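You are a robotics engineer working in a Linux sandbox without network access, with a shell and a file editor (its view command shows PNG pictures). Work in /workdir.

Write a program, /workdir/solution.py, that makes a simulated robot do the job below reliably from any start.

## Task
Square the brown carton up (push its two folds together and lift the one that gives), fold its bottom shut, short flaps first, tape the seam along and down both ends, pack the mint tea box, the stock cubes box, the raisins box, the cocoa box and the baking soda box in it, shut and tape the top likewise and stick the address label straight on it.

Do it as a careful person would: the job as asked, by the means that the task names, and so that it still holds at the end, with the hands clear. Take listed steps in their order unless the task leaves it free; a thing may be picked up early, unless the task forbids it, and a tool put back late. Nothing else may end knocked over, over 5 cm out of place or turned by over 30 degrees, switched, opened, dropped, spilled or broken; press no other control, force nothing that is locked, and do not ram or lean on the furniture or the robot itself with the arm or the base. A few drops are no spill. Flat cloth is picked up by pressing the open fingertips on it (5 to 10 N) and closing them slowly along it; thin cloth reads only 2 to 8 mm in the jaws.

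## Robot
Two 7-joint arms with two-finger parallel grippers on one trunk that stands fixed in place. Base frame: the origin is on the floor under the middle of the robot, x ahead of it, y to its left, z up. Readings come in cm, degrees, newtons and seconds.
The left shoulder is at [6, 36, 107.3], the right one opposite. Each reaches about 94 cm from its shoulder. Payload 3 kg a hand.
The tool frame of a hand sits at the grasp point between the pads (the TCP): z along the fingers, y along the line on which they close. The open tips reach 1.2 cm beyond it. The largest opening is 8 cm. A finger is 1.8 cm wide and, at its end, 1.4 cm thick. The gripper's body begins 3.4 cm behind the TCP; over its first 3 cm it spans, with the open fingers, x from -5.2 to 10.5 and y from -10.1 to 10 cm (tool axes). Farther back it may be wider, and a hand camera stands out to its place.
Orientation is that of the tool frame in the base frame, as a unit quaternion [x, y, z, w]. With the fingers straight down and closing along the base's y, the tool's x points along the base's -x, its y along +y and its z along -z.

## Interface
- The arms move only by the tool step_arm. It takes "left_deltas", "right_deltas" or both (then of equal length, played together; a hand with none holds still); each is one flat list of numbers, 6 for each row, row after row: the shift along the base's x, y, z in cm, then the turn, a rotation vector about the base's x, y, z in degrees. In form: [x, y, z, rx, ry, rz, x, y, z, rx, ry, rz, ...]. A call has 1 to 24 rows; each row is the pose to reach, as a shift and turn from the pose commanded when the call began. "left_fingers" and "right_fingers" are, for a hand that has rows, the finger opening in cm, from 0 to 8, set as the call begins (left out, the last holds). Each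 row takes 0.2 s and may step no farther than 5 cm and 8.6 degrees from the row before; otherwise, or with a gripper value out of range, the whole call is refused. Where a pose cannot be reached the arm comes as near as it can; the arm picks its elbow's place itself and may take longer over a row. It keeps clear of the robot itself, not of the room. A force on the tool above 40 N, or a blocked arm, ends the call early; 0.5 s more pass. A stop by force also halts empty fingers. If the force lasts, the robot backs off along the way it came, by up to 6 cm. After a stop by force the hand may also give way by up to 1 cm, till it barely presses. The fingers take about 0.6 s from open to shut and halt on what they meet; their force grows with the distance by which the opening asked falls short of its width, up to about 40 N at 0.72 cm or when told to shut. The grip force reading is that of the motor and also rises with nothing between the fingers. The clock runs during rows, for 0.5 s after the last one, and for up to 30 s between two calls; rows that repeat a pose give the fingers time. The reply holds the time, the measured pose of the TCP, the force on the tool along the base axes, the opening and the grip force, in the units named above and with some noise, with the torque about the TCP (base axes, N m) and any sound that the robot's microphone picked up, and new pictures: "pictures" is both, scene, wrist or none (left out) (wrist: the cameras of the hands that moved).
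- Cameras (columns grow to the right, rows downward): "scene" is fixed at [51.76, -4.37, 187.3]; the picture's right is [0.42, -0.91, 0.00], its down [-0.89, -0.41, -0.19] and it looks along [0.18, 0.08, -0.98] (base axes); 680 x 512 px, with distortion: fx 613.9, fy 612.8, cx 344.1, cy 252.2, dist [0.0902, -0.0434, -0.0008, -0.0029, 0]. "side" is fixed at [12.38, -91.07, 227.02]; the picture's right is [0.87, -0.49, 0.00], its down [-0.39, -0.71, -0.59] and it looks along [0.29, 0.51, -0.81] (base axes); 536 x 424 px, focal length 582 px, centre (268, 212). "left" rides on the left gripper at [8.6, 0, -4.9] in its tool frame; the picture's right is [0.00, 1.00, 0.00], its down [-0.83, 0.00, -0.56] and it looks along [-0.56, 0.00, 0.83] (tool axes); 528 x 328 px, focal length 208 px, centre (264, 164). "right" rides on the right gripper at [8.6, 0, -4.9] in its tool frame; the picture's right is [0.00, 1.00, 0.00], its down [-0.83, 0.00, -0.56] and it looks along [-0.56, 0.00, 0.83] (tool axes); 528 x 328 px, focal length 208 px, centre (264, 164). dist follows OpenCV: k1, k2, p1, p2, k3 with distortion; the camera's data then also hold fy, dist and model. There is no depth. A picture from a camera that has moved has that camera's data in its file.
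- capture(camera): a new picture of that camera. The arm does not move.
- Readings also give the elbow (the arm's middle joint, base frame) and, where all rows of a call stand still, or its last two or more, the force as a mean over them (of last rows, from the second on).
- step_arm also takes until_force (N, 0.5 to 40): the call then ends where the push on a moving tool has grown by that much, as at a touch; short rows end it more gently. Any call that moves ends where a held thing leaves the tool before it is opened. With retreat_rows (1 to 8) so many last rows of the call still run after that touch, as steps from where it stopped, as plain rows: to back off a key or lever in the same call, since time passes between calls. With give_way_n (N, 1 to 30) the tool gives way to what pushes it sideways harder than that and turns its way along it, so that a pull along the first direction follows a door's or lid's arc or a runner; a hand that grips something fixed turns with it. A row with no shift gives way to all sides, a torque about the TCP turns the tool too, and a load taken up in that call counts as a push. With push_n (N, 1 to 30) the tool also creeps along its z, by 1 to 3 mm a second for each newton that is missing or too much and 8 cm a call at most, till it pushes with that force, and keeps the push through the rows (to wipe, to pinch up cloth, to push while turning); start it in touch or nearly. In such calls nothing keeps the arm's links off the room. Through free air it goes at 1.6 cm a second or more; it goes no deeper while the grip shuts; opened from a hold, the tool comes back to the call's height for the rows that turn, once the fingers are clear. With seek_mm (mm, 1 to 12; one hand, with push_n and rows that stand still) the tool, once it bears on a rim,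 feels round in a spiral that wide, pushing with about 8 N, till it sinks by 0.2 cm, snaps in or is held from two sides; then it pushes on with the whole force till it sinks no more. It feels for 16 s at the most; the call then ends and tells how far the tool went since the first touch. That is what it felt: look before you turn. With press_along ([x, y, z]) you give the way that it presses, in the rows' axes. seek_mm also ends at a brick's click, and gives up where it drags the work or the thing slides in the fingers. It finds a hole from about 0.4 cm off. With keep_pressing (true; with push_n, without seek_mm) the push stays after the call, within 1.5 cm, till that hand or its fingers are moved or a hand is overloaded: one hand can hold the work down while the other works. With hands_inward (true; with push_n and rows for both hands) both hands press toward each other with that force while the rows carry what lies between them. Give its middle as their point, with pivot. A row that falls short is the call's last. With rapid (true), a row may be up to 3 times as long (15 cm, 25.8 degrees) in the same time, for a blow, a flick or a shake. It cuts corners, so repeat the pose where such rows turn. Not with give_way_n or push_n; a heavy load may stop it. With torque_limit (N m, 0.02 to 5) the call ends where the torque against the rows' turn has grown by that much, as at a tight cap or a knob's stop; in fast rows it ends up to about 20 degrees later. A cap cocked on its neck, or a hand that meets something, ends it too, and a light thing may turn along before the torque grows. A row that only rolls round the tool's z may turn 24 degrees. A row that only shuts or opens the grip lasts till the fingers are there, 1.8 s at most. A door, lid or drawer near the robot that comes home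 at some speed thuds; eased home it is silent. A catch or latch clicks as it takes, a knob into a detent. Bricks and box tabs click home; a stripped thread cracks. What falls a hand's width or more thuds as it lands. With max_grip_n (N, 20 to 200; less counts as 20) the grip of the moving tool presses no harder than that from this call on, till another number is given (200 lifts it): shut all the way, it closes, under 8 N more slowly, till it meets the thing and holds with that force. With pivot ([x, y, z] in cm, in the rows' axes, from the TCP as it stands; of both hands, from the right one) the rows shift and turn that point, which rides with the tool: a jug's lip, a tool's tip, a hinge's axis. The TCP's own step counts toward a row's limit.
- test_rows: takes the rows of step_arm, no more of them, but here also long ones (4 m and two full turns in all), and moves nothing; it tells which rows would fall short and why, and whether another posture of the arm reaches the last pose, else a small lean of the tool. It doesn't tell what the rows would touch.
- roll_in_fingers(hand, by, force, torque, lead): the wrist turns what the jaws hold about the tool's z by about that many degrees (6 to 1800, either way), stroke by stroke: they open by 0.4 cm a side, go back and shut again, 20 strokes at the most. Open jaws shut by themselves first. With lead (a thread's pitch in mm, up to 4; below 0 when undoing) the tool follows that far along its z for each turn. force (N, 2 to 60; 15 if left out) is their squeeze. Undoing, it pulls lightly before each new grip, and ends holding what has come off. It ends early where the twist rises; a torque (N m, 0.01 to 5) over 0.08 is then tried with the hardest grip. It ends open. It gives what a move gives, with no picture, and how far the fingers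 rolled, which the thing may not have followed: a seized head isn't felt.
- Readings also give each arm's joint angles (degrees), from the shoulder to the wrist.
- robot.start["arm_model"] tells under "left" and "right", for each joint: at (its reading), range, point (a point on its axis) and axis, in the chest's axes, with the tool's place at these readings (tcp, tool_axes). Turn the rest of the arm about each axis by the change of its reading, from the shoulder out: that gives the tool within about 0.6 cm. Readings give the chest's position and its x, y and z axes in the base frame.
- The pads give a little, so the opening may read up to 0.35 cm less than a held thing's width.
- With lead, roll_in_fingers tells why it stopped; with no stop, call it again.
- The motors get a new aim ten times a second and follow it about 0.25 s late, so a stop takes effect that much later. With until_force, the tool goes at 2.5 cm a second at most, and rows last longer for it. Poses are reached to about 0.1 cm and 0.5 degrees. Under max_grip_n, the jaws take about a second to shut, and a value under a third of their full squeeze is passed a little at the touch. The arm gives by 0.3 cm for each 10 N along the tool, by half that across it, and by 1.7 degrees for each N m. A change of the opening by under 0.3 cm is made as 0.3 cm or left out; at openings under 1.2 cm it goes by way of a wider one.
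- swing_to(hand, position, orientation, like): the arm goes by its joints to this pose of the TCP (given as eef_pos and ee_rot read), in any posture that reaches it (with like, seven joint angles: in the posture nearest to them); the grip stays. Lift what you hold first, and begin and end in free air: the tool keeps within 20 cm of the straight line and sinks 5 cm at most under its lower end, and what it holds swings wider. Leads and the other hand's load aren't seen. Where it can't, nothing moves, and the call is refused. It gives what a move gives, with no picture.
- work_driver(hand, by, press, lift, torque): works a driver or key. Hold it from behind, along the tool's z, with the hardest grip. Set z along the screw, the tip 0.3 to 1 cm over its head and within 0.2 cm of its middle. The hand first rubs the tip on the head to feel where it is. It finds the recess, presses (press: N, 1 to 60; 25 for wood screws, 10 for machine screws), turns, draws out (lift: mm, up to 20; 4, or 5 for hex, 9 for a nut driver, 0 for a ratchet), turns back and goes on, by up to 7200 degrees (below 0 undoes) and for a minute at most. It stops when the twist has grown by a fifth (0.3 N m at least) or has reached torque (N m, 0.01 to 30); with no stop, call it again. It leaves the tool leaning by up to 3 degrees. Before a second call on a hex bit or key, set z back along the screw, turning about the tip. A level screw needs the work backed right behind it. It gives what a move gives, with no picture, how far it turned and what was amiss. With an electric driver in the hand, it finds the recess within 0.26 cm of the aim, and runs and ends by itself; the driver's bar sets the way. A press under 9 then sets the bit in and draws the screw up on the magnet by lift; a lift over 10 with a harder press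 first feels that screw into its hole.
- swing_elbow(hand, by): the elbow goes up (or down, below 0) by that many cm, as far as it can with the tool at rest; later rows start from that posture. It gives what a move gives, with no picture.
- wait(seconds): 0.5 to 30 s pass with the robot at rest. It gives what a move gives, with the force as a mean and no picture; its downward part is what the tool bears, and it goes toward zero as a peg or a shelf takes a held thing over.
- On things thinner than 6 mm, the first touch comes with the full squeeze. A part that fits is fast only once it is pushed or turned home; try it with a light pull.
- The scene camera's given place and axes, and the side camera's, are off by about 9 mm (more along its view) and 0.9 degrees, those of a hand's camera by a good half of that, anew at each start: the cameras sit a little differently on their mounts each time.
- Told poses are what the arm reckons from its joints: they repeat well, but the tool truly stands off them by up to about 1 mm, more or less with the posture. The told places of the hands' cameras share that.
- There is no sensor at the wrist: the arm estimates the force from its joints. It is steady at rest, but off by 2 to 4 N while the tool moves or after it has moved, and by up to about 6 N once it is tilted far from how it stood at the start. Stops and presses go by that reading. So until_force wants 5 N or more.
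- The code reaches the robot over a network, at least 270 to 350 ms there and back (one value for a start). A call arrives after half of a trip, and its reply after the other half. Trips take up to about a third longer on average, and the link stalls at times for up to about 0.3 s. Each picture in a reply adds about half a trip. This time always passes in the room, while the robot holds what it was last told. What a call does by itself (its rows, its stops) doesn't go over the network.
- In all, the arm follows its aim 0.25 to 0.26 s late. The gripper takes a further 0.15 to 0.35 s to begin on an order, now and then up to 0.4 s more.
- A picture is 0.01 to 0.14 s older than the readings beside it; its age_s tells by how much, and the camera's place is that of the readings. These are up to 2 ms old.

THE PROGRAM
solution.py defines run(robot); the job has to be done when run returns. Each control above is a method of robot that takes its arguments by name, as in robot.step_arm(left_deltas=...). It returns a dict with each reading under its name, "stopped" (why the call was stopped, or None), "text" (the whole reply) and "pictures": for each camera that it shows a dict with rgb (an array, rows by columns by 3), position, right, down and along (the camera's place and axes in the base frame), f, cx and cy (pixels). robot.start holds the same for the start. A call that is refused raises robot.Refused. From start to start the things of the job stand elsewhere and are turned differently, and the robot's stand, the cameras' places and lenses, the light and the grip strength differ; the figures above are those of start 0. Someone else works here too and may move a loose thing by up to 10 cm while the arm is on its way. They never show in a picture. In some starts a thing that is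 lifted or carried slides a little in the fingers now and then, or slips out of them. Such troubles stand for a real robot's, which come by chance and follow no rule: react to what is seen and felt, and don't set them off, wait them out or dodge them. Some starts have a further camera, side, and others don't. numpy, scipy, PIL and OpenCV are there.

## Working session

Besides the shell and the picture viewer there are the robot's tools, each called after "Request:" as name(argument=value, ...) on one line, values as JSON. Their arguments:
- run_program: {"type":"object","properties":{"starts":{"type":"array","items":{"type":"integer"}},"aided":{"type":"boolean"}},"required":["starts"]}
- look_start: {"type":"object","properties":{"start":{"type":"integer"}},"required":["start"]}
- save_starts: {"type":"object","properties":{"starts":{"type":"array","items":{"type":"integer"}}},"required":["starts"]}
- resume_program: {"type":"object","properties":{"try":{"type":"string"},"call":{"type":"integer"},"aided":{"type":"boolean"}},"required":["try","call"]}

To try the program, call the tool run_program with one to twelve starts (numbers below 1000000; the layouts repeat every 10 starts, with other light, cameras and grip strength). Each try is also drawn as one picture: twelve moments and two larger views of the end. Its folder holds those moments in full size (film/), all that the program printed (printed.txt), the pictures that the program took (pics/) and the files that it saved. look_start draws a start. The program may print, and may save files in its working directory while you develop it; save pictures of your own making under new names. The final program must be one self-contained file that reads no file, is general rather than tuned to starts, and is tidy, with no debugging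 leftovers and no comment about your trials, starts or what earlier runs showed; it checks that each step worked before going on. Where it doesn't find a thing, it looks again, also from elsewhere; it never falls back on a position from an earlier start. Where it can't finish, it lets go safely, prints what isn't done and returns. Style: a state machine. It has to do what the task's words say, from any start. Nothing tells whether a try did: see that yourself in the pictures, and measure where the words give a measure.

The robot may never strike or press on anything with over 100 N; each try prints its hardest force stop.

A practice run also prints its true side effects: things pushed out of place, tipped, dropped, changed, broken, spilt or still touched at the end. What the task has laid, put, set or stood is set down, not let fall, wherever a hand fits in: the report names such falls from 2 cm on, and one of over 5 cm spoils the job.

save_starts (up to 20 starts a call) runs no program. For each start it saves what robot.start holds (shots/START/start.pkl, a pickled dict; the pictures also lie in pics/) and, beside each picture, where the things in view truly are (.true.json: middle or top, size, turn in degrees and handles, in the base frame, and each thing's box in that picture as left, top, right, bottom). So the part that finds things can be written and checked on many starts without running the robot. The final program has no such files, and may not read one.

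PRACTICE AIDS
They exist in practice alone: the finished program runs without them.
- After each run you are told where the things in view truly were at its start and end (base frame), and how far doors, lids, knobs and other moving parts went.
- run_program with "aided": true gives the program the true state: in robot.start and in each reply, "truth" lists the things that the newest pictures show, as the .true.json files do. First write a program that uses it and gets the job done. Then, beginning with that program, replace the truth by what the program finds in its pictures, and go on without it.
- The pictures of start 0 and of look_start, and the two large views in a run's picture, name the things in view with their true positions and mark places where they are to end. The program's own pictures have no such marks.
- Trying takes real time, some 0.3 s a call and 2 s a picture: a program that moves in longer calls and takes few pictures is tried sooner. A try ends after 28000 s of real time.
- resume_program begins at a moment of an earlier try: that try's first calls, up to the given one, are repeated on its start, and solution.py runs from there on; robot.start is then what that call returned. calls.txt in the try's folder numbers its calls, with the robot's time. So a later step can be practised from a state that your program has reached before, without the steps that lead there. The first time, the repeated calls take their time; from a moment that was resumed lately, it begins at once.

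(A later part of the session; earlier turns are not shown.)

```bash
cd /workdir; wc -l src/*.py; ls dev; ls runs | tail -12
```

```text
   99 src/a_head.py
  138 src/b_shapes.py
  233 src/c_arms.py
  254 src/d_vision.py
  735 src/e_job.py
 1459 total
base.py
build.py
cam.py
devlib.py
e1.py
e10.py
e11.py
e12.py
e13.py
e14.py
e15.py
e16.py
e17.py
e18.py
e19.py
e2.py
e20.py
e21.py
e22.py
e23.py
e3.py
e30.py
e31.py
e32.py
e33.py
e4.py
e5.py
e6.py
e7.py
e8.py
e9.py
ed.py
fitcam.py
g1.py
g2.py
hook.py
kin.py
lay.py
lens.pkl
lg.sh
mk.sh
mont.py
off.py
p1.py
sh.py
st.sh
t.py
t10.py
t2.py
t3.py
t4.py
t5.py
t6.py
t7.py
t8.py
t9.py
vo.py
048_start8
049_start4
050_start4
051_start2
052_start10
052_start12
052_start13
052_start15
052_start16
052_start17
052_start19
053_start12
```

```bash
cd /workdir; cat src/a_head.py src/b_shapes.py
```

```text
"""Makes up a carton, packs it, tapes it and labels it with a two-armed robot.

Lengths are in cm, angles in degrees and forces in N; poses are 4 x 4 matrices in the base frame.
The file holds, in this order: geometry, the shapes of the things, the arms, vision, and the job as a state machine.
"""
import collections
import itertools
import re

import cv2
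import numpy as np
from scipy.optimize import nnls
from scipy.spatial.transform import Rotation

# ---------------------------------------------------------------------------------------------------------- geometry

X, Y, Z = np.eye(3)


def unit(v):
    return np.asarray(v, float) / np.linalg.norm(v)


def turn(axis, degrees):
    return cv2.Rodrigues(unit(axis) * np.radians(degrees))[0]


def rotvec(R):
    return np.degrees(Rotation.from_matrix(R).as_rotvec())


def axes(z, x):
    """The rotation with this z axis and with its x axis as near to x as can be."""
    z = unit(z)
    x = unit(x - np.dot(x, z) * z)
    return np.column_stack([x, np.cross(z, x), z])


def pose(p=(0, 0, 0), R=np.eye(3)):
    T = np.eye(4)
    T[:3, :3], T[:3, 3] = R, p
    return T


def level(x, y, yaw, z):
    return pose((x, y, z), turn(Z, yaw))


def yaw_of(T):
    return np.degrees(np.arctan2(T[1, 0], T[0, 0]))


def apply(T, points):
    return np.asarray(points, float) @ T[:3, :3].T + T[:3, 3]


def shifted(T, by):
    return pose(T[:3, 3] + by, T[:3, :3])


def gap(A, B):
    """The distance and the angle between two poses."""
    return np.linalg.norm(B[:3, 3] - A[:3, 3]), np.linalg.norm(rotvec(B[:3, :3] @ A[:3, :3].T))


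def blend(A, B, share):
    swing = cv2.Rodrigues(np.radians(share * rotvec(B[:3, :3] @ A[:3, :3].T)))[0]
    return pose(A[:3, 3] + share * (B[:3, 3] - A[:3, 3]), swing @ A[:3, :3])


def sin(degrees):
    return np.sin(np.radians(degrees))


def cos(degrees):
    return np.cos(np.radians(degrees))


def wrap(angle, period=360):
    return (angle + period / 2) % period - period / 2


def block(xs, ys, zs):
    return np.array(list(itertools.product(xs, ys, zs)), float)


def distance(a, b):
    """The distance between two convex solids, each given by its corners; 0 where they overlap."""
    middle, weight = a.mean(axis=0), 300.0
    sums = weight * np.repeat(np.eye(2), [len(a), len(b)], axis=1)
    return nnls(np.vstack([np.vstack([a - middle, middle - b]).T, sums]), [0, 0, 0, weight, weight], maxiter=2000)[1]


def clearance(solids, others):
    return min((distance(a, b) for a in solids for b in others), default=np.inf)


DOWN = axes(-Z, -X)

# ------------------------------------------------------------------------------------------------------------ shapes
# A shape is a list of convex parts, each given by its corners and its tint.

TABLE = 74.0
LONG, WIDE, HIGH, FLAP, CARD = 22.0, 15.0, 10.1, 7.6, 0.35
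LONG_HINGE, SHORT_HINGE = HIGH / 2, HIGH / 2 - 0.3
TOP = LONG_HINGE + CARD / 2
BOTTOM_UP, UPRIGHT = TABLE + LONG_HINGE + FLAP, TABLE + TOP
BOXES = {"mint tea": (7.0, 5.5, 4.0), "stock cubes": (7.2, 4.8, 2.6), "raisins": (6.8, 4.6, 3.2),
         "cocoa": (7.0, 5.0, 4.0), "baking soda": (6.6, 4.6, 3.0)}
HUES = {"mint tea": 134, "stock cubes": 49, "raisins": -77, "cocoa": 17, "baking soda": -138,
        "card": 35, "roll": 28, "handle": 139}
GUN_HEIGHT, ROLL, ROLL_RADIUS = 76.9, np.array([13.0, 2.6, 0]), 5.45
ROLLER, ROLLER_RADIUS = np.array([23.5, -3.3, 0]), 1.25
LABEL_HEIGHT, LABEL_LONG, LABEL_WIDE = 81.5, 11.4, 7.6
LYING = axes(-X, -Y)
TIP, FINGER = 1.25, 1.45


class Thing:
    """Something on the table. Its numbers begin with x, y and yaw; turns are the yaws to try when it is searched for."""
    turns = range(-45, 46, 5)

    def __init__(self, name, numbers, height):
        self.name, self.numbers, self.height = name, np.array(numbers, float), height
        self.spread = np.array([2.0, 2.0, 8.0])

    def pose(self, numbers=None):
        return level(*(self.numbers if numbers is None else numbers)[:3], self.height)

    def shape(self, numbers=None):
        numbers = self.numbers if numbers is None else numbers
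        return placed(self.pose(numbers), self.parts(numbers))

    def solids(self, numbers=None):
        return solids_of(self.shape(numbers))


class Carton(Thing):
    """x runs along the seam and z through the tube. After the yaw come the angle at a corner and those of the four
    flaps at the z end: long, short, long, short from -y on. Without a height it lies on a long wall."""

    def __init__(self, numbers, height=None):
        super().__init__("carton", numbers, height)
        self.spread = np.array([3.0, 3.0, 5.0, 0.1, 0.1, 0.1, 0.1, 0.1])

    def pose(self, numbers=None):
        x, y, yaw, corner = (self.numbers if numbers is None else numbers)[:4]
        if self.height:
            return level(x, y, yaw, self.height)
        return pose((x, y, TABLE + CARD + WIDE / 2 * sin(corner)), turn(Z, yaw) @ LYING)

    def parts(self, numbers):
        side = WIDE * np.array([cos(numbers[3]), sin(numbers[3]), 0])
        corners = np.array([0 * X, LONG * X, LONG * X + side, side]) - (LONG * X + side) / 2
        parts = []
        for k, (length, hinge) in enumerate(2 * [(LONG, LONG_HINGE), (WIDE, SHORT_HINGE)]):
            along = unit(corners[(k + 1) % 4] - corners[k])
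            inward = np.cross(Z, along)
            middle = corners[k] + along * length / 2 - inward * CARD / 2
            parts.append(middle + centred(length, CARD, 2 * hinge) @ [along, inward, Z])
            for up, angle in ((Z, numbers[4 + k]), (-Z, 90 if self.height == UPRIGHT else 0)):
                frame = [along, inward * cos(angle) - up * sin(angle), up * cos(angle) + inward * sin(angle)]
                parts.append(middle + up * hinge + (centred(length - 0.6, CARD, FLAP) + Z * FLAP / 2) @ frame)
        return [(part, "card") for part in parts]


class Box(Thing):
    turns = range(0, 180, 12)

    def __init__(self, name, numbers):
        self.size = np.array(BOXES[name])
        super().__init__(name, numbers, TABLE + self.size[2] / 2)

    def parts(self, _):
        return [(centred(*self.size), self.name)]


class Gun(Thing):
    """The tape gun round the middle of its handle, x toward the roller."""

    def __init__(self, numbers):
        super().__init__("tape gun", numbers, GUN_HEIGHT)

    def parts(self, _=None):
        rim = [ROLL + ROLL_RADIUS * np.array([cos(a), sin(a), 0]) + z * Z for a in range(0, 360, 12) for z in (-2.4, 2.4)]
        return [(np.array(rim), "roll"), (block((-5.9, 6.9), (-0.9, 0.9), (-1.6, 1.5)), "handle")]

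    def solids(self, numbers=None):
        head = block((17, 24.8), (-4.6, 2), (-2.9, 2.9))
        return super().solids(numbers) + [apply(self.pose(numbers), head)]


class Label(Thing):
    """The label on its feeder, x along it and away from the end that stands out."""

    def __init__(self, numbers, height=LABEL_HEIGHT):
        super().__init__("label", numbers, height)

    def parts(self, _=None):
        return [(block((-LABEL_LONG / 2, LABEL_LONG / 2), (-LABEL_WIDE / 2, LABEL_WIDE / 2), (0,)), "white")]

    def solids(self, numbers=None):
        return [apply(self.pose(numbers), block((-3.3, 8.5), (-6, 6), (-7.5, 0)))]


def placed(T, shape):
    return [(apply(T, corners), tint) for corners, tint in shape]


def centred(*size):
    return block(*[(-side / 2, side / 2) for side in size])


def hand_solids(opening):
    """The fingers, the body, the block on its back, the camera and the wrist, in the tool frame."""
    fingers = [np.vstack([block((-0.95, 0.95), (s * opening / 2, s * (opening / 2 + FINGER)), (TIP,)),
                          block((-1.1, 1.1), (s * opening / 2, s * (opening / 2 + 2.7)), (-3.4,))]) for s in (-1, 1)]
    body = np.vstack([block((-2.0, 2.0), (-10.2, 10.2), (-3.4,)), block((-3.0, 3.0), (-10.2, 10.2), (-11.0,))])
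    return fingers + [body, block((-5.2, -2.6), (-1.7, 1.7), (-4.5, -8.3)),
                      block((7.9, 10.7), (-1.5, 1.5), (-4.8, -8.2)), block((-5, 5), (-5, 5), (-12, -26))]


def solids_of(shape):
    return [corners for corners, _ in shape]


def hand_at(opening, *poses):
    """The room that a hand takes up at a pose, or on a straight way through several."""
    return [np.vstack([apply(T, solid) for T in poses]) for solid in hand_solids(opening)]


def tip_on(R, point, normal, opening=0.0, finger=0):
    """The pose at which the fingertips, or the one on this side of the tool's y, touch a plane at a point."""
    facing = np.clip(5 * R.T @ normal, -1, 1)
    middle, half = (finger * (opening + FINGER) / 2, FINGER / 2) if finger else (0, opening / 2 + FINGER)
    return pose(point - R @ [-0.95 * facing[0], middle - half * facing[1], TIP], R)
```

```bash
cd /workdir; cat src/c_arms.py
```

```text
# -------------------------------------------------------------------------------------------------------------- arms

HANDS = ("left", "right")
SIDES = {"left": 1, "right": -1}
CAMERA = pose([8.6, 0, -4.9], axes([-0.5636, 0, 0.826], Y))
POSTURES = [[0, 15, 0, 110, 0, 35, roll] for roll in (-45, 60, -150)]


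class Trouble(Exception):
    """A step did not work out."""


def expect(condition, complaint):
    if not condition:
        raise Trouble(complaint)


def view_pose(target, azimuth, elevation, away):
    """The hand's pose from which its camera looks at the target."""
    out = turn(Z, azimuth) @ turn(Y, -elevation) @ X
    return pose(target + away * out, axes(-out, np.cross(out, Z))) @ np.linalg.inv(CAMERA)


class Kinematics:
    """One arm's forward and inverse kinematics, from the robot's own description."""

    def __init__(self, model, chest):
        self.zero = np.radians(model["at"])
        self.low, self.high = (np.radians(model["range"]) + np.radians([3, -3])).T
        self.rolls = np.array(model["range"][6]) + (8, -8)
        self.low[[3, 6]], self.high[[1, 6]] = (np.radians(36), -np.inf), (np.radians(88), np.inf)
        self.points = apply(chest, model["point"])
        self.axes = np.array([unit(chest[:3, :3] @ axis) for axis in model["axis"]])
        self.tool = chest @ pose(model["tcp"], axes(model["tool_axes"][2], np.array(model["tool_axes"][0])))

    def chain(self, q):
        R, p = np.eye(3), np.zeros(3)
        points, directions = np.empty((7, 3)), np.empty((7, 3))
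        for k in range(7):
            points[k], directions[k] = R @ self.points[k] + p, R @ self.axes[k]
            R = R @ cv2.Rodrigues(self.axes[k] * (q[k] - self.zero[k]))[0]
            p = points[k] - R @ self.points[k]
        return pose(p, R) @ self.tool, points, directions

    def solve(self, T, seed):
        """Joint angles near the seed that reach T, or None."""
        q = np.radians(seed)
        for _ in range(40):
            q = np.clip(q, self.low, self.high)
            now, points, directions = self.chain(q)
            error = np.r_[(T[:3, 3] - now[:3, 3]) / 30, cv2.Rodrigues(T[:3, :3] @ now[:3, :3].T)[0][:, 0]]
            if np.linalg.norm(error) < 2e-3:
                return np.degrees(q) if self.rolls[0] < np.degrees(q[6]) < self.rolls[1] else None
            J = np.vstack([np.cross(directions, now[:3, 3] - points).T / 30, directions.T])
            for _ in range(2):
                step = J.T @ np.linalg.solve(J @ J.T + 1e-3 * np.eye(6), error)
                J[:, ((q <= self.low) & (step < 0)) | ((q >= self.high) & (step > 0))] = 0
            q = q + step * min(1, 0.4 / max(np.abs(step).max(), 1e-9))
        return None

    def follow(self, way, q):
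        """The joint angles after a way through these poses, or None."""
        for T in way:
            before, q = q, self.solve(T, q)
            if q is None or np.abs(q - before).max() > 70:
                return None
        return q

    def posture(self, T):
        return next((q for q in (self.solve(T, seed) for seed in POSTURES) if q is not None), None)


class Arms:
    """Moves both arms by absolute poses and keeps their last readings."""

    def __init__(self, robot):
        self.robot, self.reply = robot, robot.start
        chest = pose(self.reply["chest position"], np.array(self.reply["chest axes"]).T)
        self.kinematics = {hand: Kinematics(self.reply["arm_model"][hand], chest) for hand in HANDS}
        self.aim = {hand: self.at(hand) for hand in HANDS}
        self.load = {hand: [] for hand in HANDS}
        self.sounds = []

    def read(self, hand, what):
        return np.array(self.reply[f"{hand}_{what}"], float)

    def at(self, hand):
        return pose(self.read(hand, "eef_pos"), Rotation.from_quat(self.read(hand, "ee_rot")).as_matrix())

    def reaches(self, hand, *poses):
        return all(self.kinematics[hand].posture(T) is not None for T in poses)

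    def first_reached(self, hand, poses):
        """The first of the poses that the hand reaches with room to spare."""
        T = next((T for T in poses if self.reaches(hand, T, shifted(T, HOVER * Z + X))), None)
        expect(T is not None, f"the {hand} arm does not reach that far")
        return T

    def solids(self, forearms):
        solids = []
        for hand in HANDS:
            solids += hand_at(float(self.read(hand, "opening")), self.at(hand))
            if forearms:
                joint = block((-7, 7), (-7, 7), (-5, 5))
                solids.append(np.vstack([joint + self.read(hand, "elbow"), joint + apply(self.at(hand), -22 * Z)]))
        return solids

    def call(self, control, **arguments):
        """Runs a control and returns why it ended early, if it did."""
        try:
            self.reply = getattr(self.robot, control)(**arguments)
        except self.robot.Refused as refusal:
            return f"refused: {refusal}"
        self.sounds += re.findall(r"\w+", " ".join(re.findall(r"heard:(.*)", self.reply["text"])))
        return self.reply["stopped"] or ("out of reach" if "out of reach" in self.reply["text"] else None)

    def wait(self, seconds):
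        self.call("wait", seconds=seconds)

    def lift_elbow(self, hand):
        self.move({hand: self.aim[hand]})
        if self.call("swing_elbow", hand=hand, by=25):
            self.aim[hand] = self.at(hand)

    def rows(self, ways, step, degrees):
        """The hands' ways cut into short steps, each hand reaching its n-th pose when the other does."""
        ways = {hand: [self.aim[hand], *np.reshape(way, (-1, 4, 4))] for hand, way in ways.items()}
        rows = []
        for k in range(max(map(len, ways.values())) - 1):
            legs = {hand: (way[min(k, len(way) - 1)], way[min(k + 1, len(way) - 1)]) for hand, way in ways.items()}
            count = int(np.ceil(max(np.max(np.divide(gap(*leg), (step, degrees))) for leg in legs.values()) - 1e-3))
            rows += [{hand: blend(*leg, (n + 1) / count) for hand, leg in legs.items()} for n in range(count)]
        return rows or [{hand: way[-1] for hand, way in ways.items()}]

    def apart(self, ways):
        """Whether the hands and their loads keep clear of each other on these ways."""
        return all(clearance(*(self.room(hand, row.get(hand, self.aim[hand])) for hand in HANDS)) > 1
                   for row in self.rows(ways, step=5, degrees=15))

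    def room(self, hand, T):
        return [apply(T, solid) for solid in hand_solids(float(self.read(hand, "opening"))) + self.load[hand]]

    def attempt(self, ways, step=4.5, degrees=8.0, hold=0, opening=None, **options):
        """Takes the hands through their poses and holds the last; returns why that ended early, if it did."""
        rows = self.rows(ways, step, degrees)
        rows += rows[-1:] * hold
        for first in range(0, len(rows), 24):
            part = rows[first:first + 24]
            for hand, aim in ((hand, self.aim[hand]) for hand in ways):
                options[f"{hand}_deltas"] = [float(number) for row in part for number in (
                    *(row[hand][:3, 3] - aim[:3, 3]), *rotvec(row[hand][:3, :3] @ aim[:3, :3].T))]
                if opening is not None:
                    options[f"{hand}_fingers"] = float(opening[hand] if isinstance(opening, dict) else opening)
            stop = self.call("step_arm", **options)
            self.aim.update({hand: self.at(hand) for hand in ways} if stop else part[-1])
            if stop:
                return stop
        return None

    def move(self, ways, **options):
        stop = self.attempt(ways, **options)
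        expect(not stop, f"a move ended early: {stop}")

    def touch(self, hand, goal, step, force):
        """Goes straight toward the goal until the push on the hand grows by this force; returns whether it did."""
        start = self.aim[hand]
        stop = self.attempt({hand: goal}, step=step, until_force=force)
        expect(not stop or "as was asked" in stop, f"a move ended early: {stop}")
        if stop:
            way, gone = (T[:3, 3] - start[:3, 3] for T in (goal, self.at(hand)))
            self.aim[hand] = blend(start, goal, gone @ way / (way @ way))
        return bool(stop)

    def shift(self, hands, by, **options):
        self.move({hand: shifted(self.aim[hand], by) for hand in hands}, **options)

    def grip(self, hand, opening):
        """Sets the fingers and returns the opening at which they end."""
        self.move({hand: self.aim[hand]}, opening=opening, hold=3)
        return float(self.read(hand, "opening"))

    def raised(self, hand, T, floor):
        lowest = np.vstack(self.room(hand, T))[:, 2].min()
        return shifted(T, Z * max(floor - lowest, 0))

    def route(self, hand, goal, floor, like):
        """A way to the goal that stays above the floor's height and that the arm can follow, or None."""
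        start = self.aim[hand]
        tilt = np.cross(start[:3, 2], goal[:3, 2]) + 1e-9 * X
        lean = np.degrees(np.arctan2(np.linalg.norm(tilt), start[:3, 2] @ goal[:3, 2]))
        roll = rotvec((turn(tilt, lean) @ start[:3, :3]).T @ goal[:3, :3])[2]
        for by in (roll, roll - 360 * np.sign(roll)):
            shares = np.linspace(0, 1, 2 + int(max(np.hypot(by, lean) / 23, gap(start, goal)[0] / 13)))
            way = [self.raised(hand, pose(blend(start, goal, s)[:3, 3], turn(tilt, s * lean) @ start[:3, :3] @ turn(Z, s * by)), floor)
                   for s in shares] + [goal]
            end = self.kinematics[hand].follow(way, self.read(hand, "joint angles"))
            if end is not None and (like is None or np.abs(end - like)[4:].max() < 100):
                return way
        return None

    def travel(self, goals, floor, opening=None, like=None, **options):
        """Takes hands up over the floor's height, across and down to their goals: together, or else one at a time."""
        like = {hand: None for hand in goals} | (like or {})
        for hand in HANDS:
            if np.max(np.divide(gap(self.aim[hand], self.at(hand)), (0.35, 2))) > 1:
                self.aim[hand] = self.at(hand)
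        ways = {hand: self.route(hand, goal, floor, like[hand]) for hand, goal in goals.items()}
        if all(ways.values()) and self.apart(ways) and self.follow(ways, opening=opening, **options):
            return
        up = {hand: self.raised(hand, self.aim[hand], floor) for hand in HANDS}
        self.follow({hand: [T, shifted(T, SIDES[hand] * Y * max(32 - SIDES[hand] * T[1, 3], 0))] for hand, T in up.items()}, **options)
        for hand, goal in goals.items():
            way = self.route(hand, goal, floor, like[hand])
            if not (way and self.follow({hand: way}, opening=opening, **options)):
                self.follow({hand: self.raised(hand, self.aim[hand], floor + 5)}, opening=opening, **options)
                self.swing(hand, self.raised(hand, shifted(goal, SIDES[hand] * Y * 8), floor + 5), like[hand])
                self.move({hand: [self.raised(hand, goal, floor), goal]}, **options)

    def follow(self, ways, **options):
        """Whether the hands got through their ways; only the arms' own limits may keep them from it."""
        stop = self.attempt(ways, **options)
        expect(not stop or re.search("reach|near", stop), f"a move ended early: {stop}")
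        return not stop

    def swing(self, hand, goal, like):
        like = self.kinematics[hand].posture(goal) if like is None else like
        expect(like is not None, f"the {hand} arm does not reach that far")
        stop = self.call("swing_to", hand=hand, position=goal[:3, 3].tolist(), like=[float(angle) for angle in like],
                         orientation=Rotation.from_matrix(goal[:3, :3]).as_quat().tolist())
        self.aim[hand] = self.at(hand) if stop else goal
        expect(not stop, f"a swing ended early: {stop}")
```

```bash
cd /workdir; cat src/d_vision.py
```

```text
# ------------------------------------------------------------------------------------------------------------ vision

LENS_SPREADS = {"scene": [0.6, 0.6, 1.2, 0.8, 0.8, 0.8, 0.003], "left": [0.03, 0.4, 0.8, 0.6, 0.6, 0.6, 0.001]}
LENS_SPREADS["right"] = LENS_SPREADS["left"]
LIKELY, SURE = 0.4, 0.65


def balanced(rgb):
    """The picture with its colour cast taken out."""
    pixels = rgb[::4, ::4].reshape(-1, 3).astype(np.float32)
    pixels = pixels[(pixels.min(axis=1) > 35) & (pixels.max(axis=1) < 235)]
    casts, grey = np.log(pixels / pixels[:, 1:2]), np.zeros(3)
    for window in (0.3, 0.2, 0.15, 0.1):
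        near = casts[np.abs(casts - grey).max(axis=1) < window]
        grey = np.median(near, axis=0) if len(near) > 50 else grey
    return rgb / np.exp(grey - grey.mean()).astype(np.float32)


def sample(image, pixels):
    at = np.asarray(pixels, np.float32).reshape(-1, pixels.shape[-2], 2) - 0.5
    values = cv2.remap(image, at[..., 0], at[..., 1], cv2.INTER_LINEAR, borderMode=cv2.BORDER_REPLICATE)
    return values.reshape(*pixels.shape[:-1], *image.shape[2:])


class View:
    """A picture and its camera. lens is that camera's error (shift, turn, zoom), shared by all its views."""

    def __init__(self, picture, lens, robot_solids):
        self.rgb = balanced(np.asarray(picture["rgb"]))
        self.lens, self.robot_solids = lens, robot_solids
        self.told = pose(picture["position"], axes(picture["along"], np.array(picture["right"])))
        self.focal = np.array([picture["f"], picture.get("fy", picture["f"])], float)
        self.centre = np.array([picture["cx"], picture["cy"]], float)
        self.dist = np.array(picture.get("dist", np.zeros(5)), float)
        self.size = np.array(self.rgb.shape[1::-1])
        red, green, blue = np.moveaxis(self.rgb, 2, 0)
        self.light = self.rgb.mean(axis=2)
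        self.chroma = (red - (green + blue) / 2 + 0.866j * (green - blue)) / (self.light + 20)
        self.tints = {}

    def local(self, points, lens=None):
        lens = self.lens if lens is None else lens
        return ((points - self.told[:3, 3]) @ self.told[:3, :3] - lens[:3]) @ cv2.Rodrigues(np.radians(lens[3:6]))[0]

    def project(self, points, lens=None):
        p = self.local(np.asarray(points, float), lens)
        x, y = np.moveaxis(p[..., :2] / np.maximum(p[..., 2:], 0.5), -1, 0)
        k1, k2, p1, p2, k3 = self.dist
        r2 = np.minimum(x * x + y * y, 1.0)
        radial = 1 + r2 * (k1 + r2 * (k2 + r2 * k3))
        bent = [x * radial + 2 * p1 * x * y + p2 * (r2 + 2 * x * x), y * radial + 2 * p2 * x * y + p1 * (r2 + 2 * y * y)]
        return np.stack(bent, axis=-1) * self.focal * (1 + (self.lens if lens is None else lens)[6]) + self.centre

    def paint(self, solids):
        mask = np.zeros(self.rgb.shape[:2], np.float32)
        for corners in solids:
            if self.local(corners)[:, 2].max() > 4:
                hull = cv2.convexHull(np.clip(self.project(corners) - 0.5, -4000, 4000).astype(np.float32))
                cv2.fillConvexPoly(mask, np.round(hull * 16).astype(np.int32), 1.0, shift=4)
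        return mask

    def open_pixels(self):
        """1 where the robot does not stand in the way."""
        mask = 1 - cv2.dilate(self.paint(self.robot_solids), np.ones((13, 13)))
        mask[:3], mask[-3:], mask[:, :3], mask[:, -3:] = 0, 0, 0, 0
        return mask

    def tint(self, name):
        """How much each pixel looks like the named thing, from 0 to about 0.6."""
        if name not in self.tints:
            if name == "white":
                score = np.moveaxis(self.rgb, 2, 0).min(axis=0) / 300
            else:
                turned = self.chroma * np.exp(-1j * np.radians(HUES[name]))
                score = np.clip(turned.real - 1.5 * np.abs(turned.imag), 0, 0.6)
            self.tints[name] = score.astype(np.float32)
        return self.tints[name]

    def outline(self, shape, spacing=5.0):
        """Points on the shape's visible outline: two corners and a share between them, the normal and the part."""
        found, first = [np.zeros((0, 6))], 0
        for index, (corners, _) in enumerate(shape):
            if self.local(corners)[:, 2].min() > 1:
                at = self.project(corners)
                hull = cv2.convexHull(at.astype(np.float32), returnPoints=False)[:, 0]
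                for a, b in zip(hull, np.roll(hull, -1)):
                    edge = at[b] - at[a]
                    count = min(int(np.hypot(*edge) / spacing + 0.6), 80)
                    if count:
                        row = np.array([first + a, first + b, 0, *unit([edge[1], -edge[0]]), index])
                        found.append(row + np.outer((np.arange(count) + 0.5) / count, np.eye(6)[2]))
            first += len(corners)
        found = np.vstack(found)
        if not len(found):
            return found
        at = self.project(along_edges(np.vstack(solids_of(shape)), found))
        covered = sample(self.paint(solids_of(shape)), at[:, None] + found[:, None, 3:5] * [[1.5], [3.0]])
        return found[(covered.max(axis=1) < 0.5) & (sample(self.open_pixels(), at) > 0.5)]

    def edges(self, shape, reach):
        """The outline's points, where the picture has its edge within reach pixels of each, and whether it has one."""
        points = self.outline(shape)
        if not len(points):
            return points, np.zeros((0, 2)), np.zeros(0, bool)
        at, normal = self.project(along_edges(np.vstack(solids_of(shape)), points)), points[:, 3:5]
        steps = np.arange(-reach - 2, reach + 2.1, 0.5)
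        lines = at[:, None] + steps[:, None] * normal[:, None]
        tints = np.array([tint for _, tint in shape])[points[:, 5].astype(int)]
        profile = np.zeros(lines.shape[:2])
        for name in set(tints):
            rows = tints == name
            beside = normal[rows, None, ::-1] * [1.3, -1.3]
            profile[rows] = sum(sample(self.tint(name), lines[rows] + k * beside) for k in (-1, 0, 1)) / 3
        sums = np.cumsum(np.pad(profile, ((0, 0), (1, 0))), axis=1)
        inside, outside = (sums[:, 4:-5] - sums[:, :-9]) / 4, (sums[:, 9:] - sums[:, 5:-4]) / 4
        drop = inside - outside
        best = np.argmax(drop * np.exp(-0.5 * (steps[4:-4] / reach) ** 2), axis=1)
        near = np.clip(best[:, None] + np.arange(-3, 4), 0, drop.shape[1] - 1)
        weights = np.take_along_axis(drop, near, axis=1)
        weights = np.maximum(weights - 0.6 * weights.max(axis=1, keepdims=True), 1e-9)
        offset = (steps[4:-4][near] * weights).sum(axis=1) / weights.sum(axis=1)
        rows = np.arange(len(points))
        clear = (drop[rows, best] > 0.1) & (outside[rows, best] < 0.7 * inside[rows, best])
        return points, at + offset[:, None] * normal, clear


def along_edges(corners, points):
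    a, b = corners[points[:, 0].astype(int)], corners[points[:, 1].astype(int)]
    return a + points[:, 2:3] * (b - a)


def fit(shape, guess, spread, views, lenses=None, reaches=(14, 14, 9, 9, 6, 4, 3, 3)):
    """Moves shape(numbers) onto its edges in the views, and with it the given lenses.

    Returns the numbers and the share of the visible outline that lies on an edge.
    """
    count, spread = len(guess), np.concatenate([spread] + [LENS_SPREADS[camera] for camera in lenses or {}])
    lenses = list((lenses or {}).values())
    expected = np.concatenate([guess, *lenses]).astype(float)
    state = expected.copy()
    slots = [next((count + 7 * k for k, lens in enumerate(lenses) if lens is view.lens), None) for view in views]

    def misses(numbers, seen):
        corners = np.vstack(solids_of(shape(numbers[:count])))
        return np.concatenate([
            ((view.project(along_edges(corners, points[clear]), slot and numbers[slot:slot + 7]) - edge[clear])
             * points[clear, 3:5]).sum(axis=1) for view, slot, (points, edge, clear) in zip(views, slots, seen)])

    for reach in reaches:
        seen = [view.edges(shape(state[:count]), reach) for view in views]
        miss = misses(state, seen)
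        if len(miss) < 12:
            return np.array(guess, float), 0.0
        slopes = np.column_stack([(misses(state + 1e-3 * step, seen) - miss) / 1e-3 for step in np.diag(spread)])
        step = np.zeros(len(state))
        for scale in np.linspace(reach / 2, reach / 5, 4):
            weights = 0.3 / (1 + ((miss + slopes @ step) / scale) ** 2) ** 2
            step = -np.linalg.solve(slopes.T @ (slopes * weights[:, None]) + np.eye(len(state)),
                                    slopes.T @ (weights * miss) + (state - expected) / spread)
        state += step * spread
        for k, lens in enumerate(lenses):
            lens[:] = state[count + 7 * k:count + 7 * k + 7]
    middle = np.vstack(solids_of(shape(state[:count]))).mean(axis=0)
    allowed = np.repeat([max(1.5, 0.25 * view.focal[0] / np.linalg.norm(view.local(middle))) for view in views],
                        [clear.sum() for _, _, clear in seen])
    return state[:count], np.sum(np.abs(miss + slopes @ step) < allowed) / sum(len(points) for points, _, _ in seen)


def search(view, shape, guess, radius, turns, keep=3):
    """The likeliest places for shape(x, y, yaw, ...) within radius of the guess, turned from it by one of turns."""
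    cell, around = 0.5, np.array(guess[:2])
    corners = np.vstack(solids_of(shape(guess)))
    height = corners[:, 2].mean()
    eye = apply(view.told, view.lens[:3])
    half, shifts = int((np.abs(corners[:, :2] - around).max() * 1.5 + 3) / cell), int(radius / cell)
    ticks = np.arange(-half - shifts, half + shifts + 1) * cell
    grid = np.stack(np.broadcast_arrays(around[0] + ticks, around[1] + ticks[:, None], height), axis=-1)
    pixels = view.project(grid)
    seen = sample(view.open_pixels(), pixels) * (view.local(grid)[..., 2] > 1)
    maps = {tint: ((sample(view.tint(tint), pixels) - 0.15) * seen).astype(np.float32) for _, tint in shape(guess)}
    scores = []
    for by in turns:
        masks = {tint: np.zeros((2 * half + 1,) * 2, np.float32) for tint in maps}
        for part, tint in shape([*around, guess[2] + by, *guess[3:]]):
            cast = eye + (part - eye) * (eye[2] - height) / np.maximum(eye[2] - part[:, 2:], 3)
            cv2.fillConvexPoly(masks[tint], cv2.convexHull(np.round((cast[:, :2] - around) / cell + half).astype(np.int32)), 1)
        whole = np.max(list(masks.values()), axis=0)
        rings = {tint: cv2.dilate(mask, np.ones((7, 7))) * (1 - whole) for tint, mask in masks.items()}
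        scores.append(sum(cv2.matchTemplate(maps[tint], masks[tint] / max(masks[tint].sum(), 1) - rings[tint] / max(rings[tint].sum(), 1),
                                            cv2.TM_CCORR) for tint in maps) / len(maps))
    scores, places = np.array(scores), []
    for _ in range(keep):
        k, row, column = np.unravel_index(np.argmax(scores), scores.shape)
        if scores[k, row, column] > 0.08:
            places.append((np.array([*(around + (np.array([column, row]) - shifts) * cell), guess[2] + turns[k], *guess[3:]]),
                           scores[k, row, column]))
        scores[:, max(row - 8, 0):row + 9, max(column - 8, 0):column + 9] = 0
    return places


def centre_on_fingers(views):
    """Sets a hand camera's sideways error by the middle between its open fingers' black pads."""
    view, pads = views[0], apply(np.linalg.inv(CAMERA), [0.5, 0, 0.3])
    column, row = view.project(apply(view.told, pads))
    light = np.max([cv2.GaussianBlur(other.light, (0, 0), 1) for other in views], axis=0)
    darkest, middle = light[int(row) - 25:int(row) + 25].min(axis=0), int(column)
    limit = (darkest.min() + np.median(darkest[middle - 50:middle + 50])) / 2
    inner = [middle + 0.5 + side * (50 + np.argmax(darkest[middle + 50 * side::side] < limit)) for side in (-1, 1)]
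    if 5.5 < (inner[1] - inner[0]) * pads[2] / view.focal[0] < 9:
        view.lens[0] += (column - np.mean(inner)) * view.local(apply(view.told, pads))[2] / view.focal[0]


def locate(thing, views, radius, taken):
    """Finds the thing where it was thought to be or else within radius of there, but not in the room that is taken."""
    numbers, support = fit(thing.shape, thing.numbers, thing.spread, views)
    for view in views:
        if support > SURE:
            break
        for place, _ in search(view, thing.shape, thing.numbers, radius, thing.turns):
            if clearance([np.array([[*place[:2], TABLE + 0.5]])], taken) > 1:
                found = fit(thing.shape, place, thing.spread, views)
                numbers, support = max((numbers, support), found, key=lambda fitted: fitted[1])
    if support > LIKELY:
        thing.numbers = numbers
    return support > LIKELY


def bare_places(carton, views):
    """How many places along the seam and down the ends are seen without tape, which is redder than the card beside it."""
    places = [((x, 0, TOP), Z) for x in range(-10, 11, 2)]
    places += [((end * END, 0, TOP - depth), end * X) for end in (-1, 1) for depth in (1.5, 3.7)]
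    bare = 0
    for point, normal in places:
        across, contrasts = apply(carton.pose(), point + np.outer((-1, 0, 1, -5, -4, 4, 5), Y)), []
        for view in views:
            pixels = view.project(across)
            if unit(view.told[:3, 3] - across[1]) @ carton.pose()[:3, :3] @ normal > 0.3 and sample(view.open_pixels(), pixels).min() > 0.5:
                red, _, blue = np.log(sample(view.rgb, pixels) + 8).T
                contrasts.append(np.median((red - blue)[:3]) - np.median((red - blue)[3:]))
        bare += max(contrasts, default=1) < 0.18
    return bare


def front_edge(view, things):
    """The x of the table's front edge: the line across which the colour changes most."""
    xs = np.arange(42, 64, 0.25)
    pixels = view.project(np.stack(np.broadcast_arrays(xs, np.arange(-50, 40.0)[:, None], TABLE), axis=-1))
    bare = view.open_pixels() * (1 - cv2.dilate(view.paint([solid for thing in things for solid in thing.solids()]), np.ones((7, 7))))
    colours, seen = np.log(sample(view.rgb, pixels) + 10), sample(bare, pixels) > 0.5
    changes, usable = colours[:, 4:] - colours[:, :-4], seen[:, 4:] & seen[:, :-4]
    strength = [np.median(np.linalg.norm(cv2.blur(changes[usable[:, k], k], (1, 5)), axis=1)) if usable[:, k].sum() > 10 else 0
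                for k in range(len(xs) - 4)]
    return xs[2 + int(np.argmax(strength))]
```

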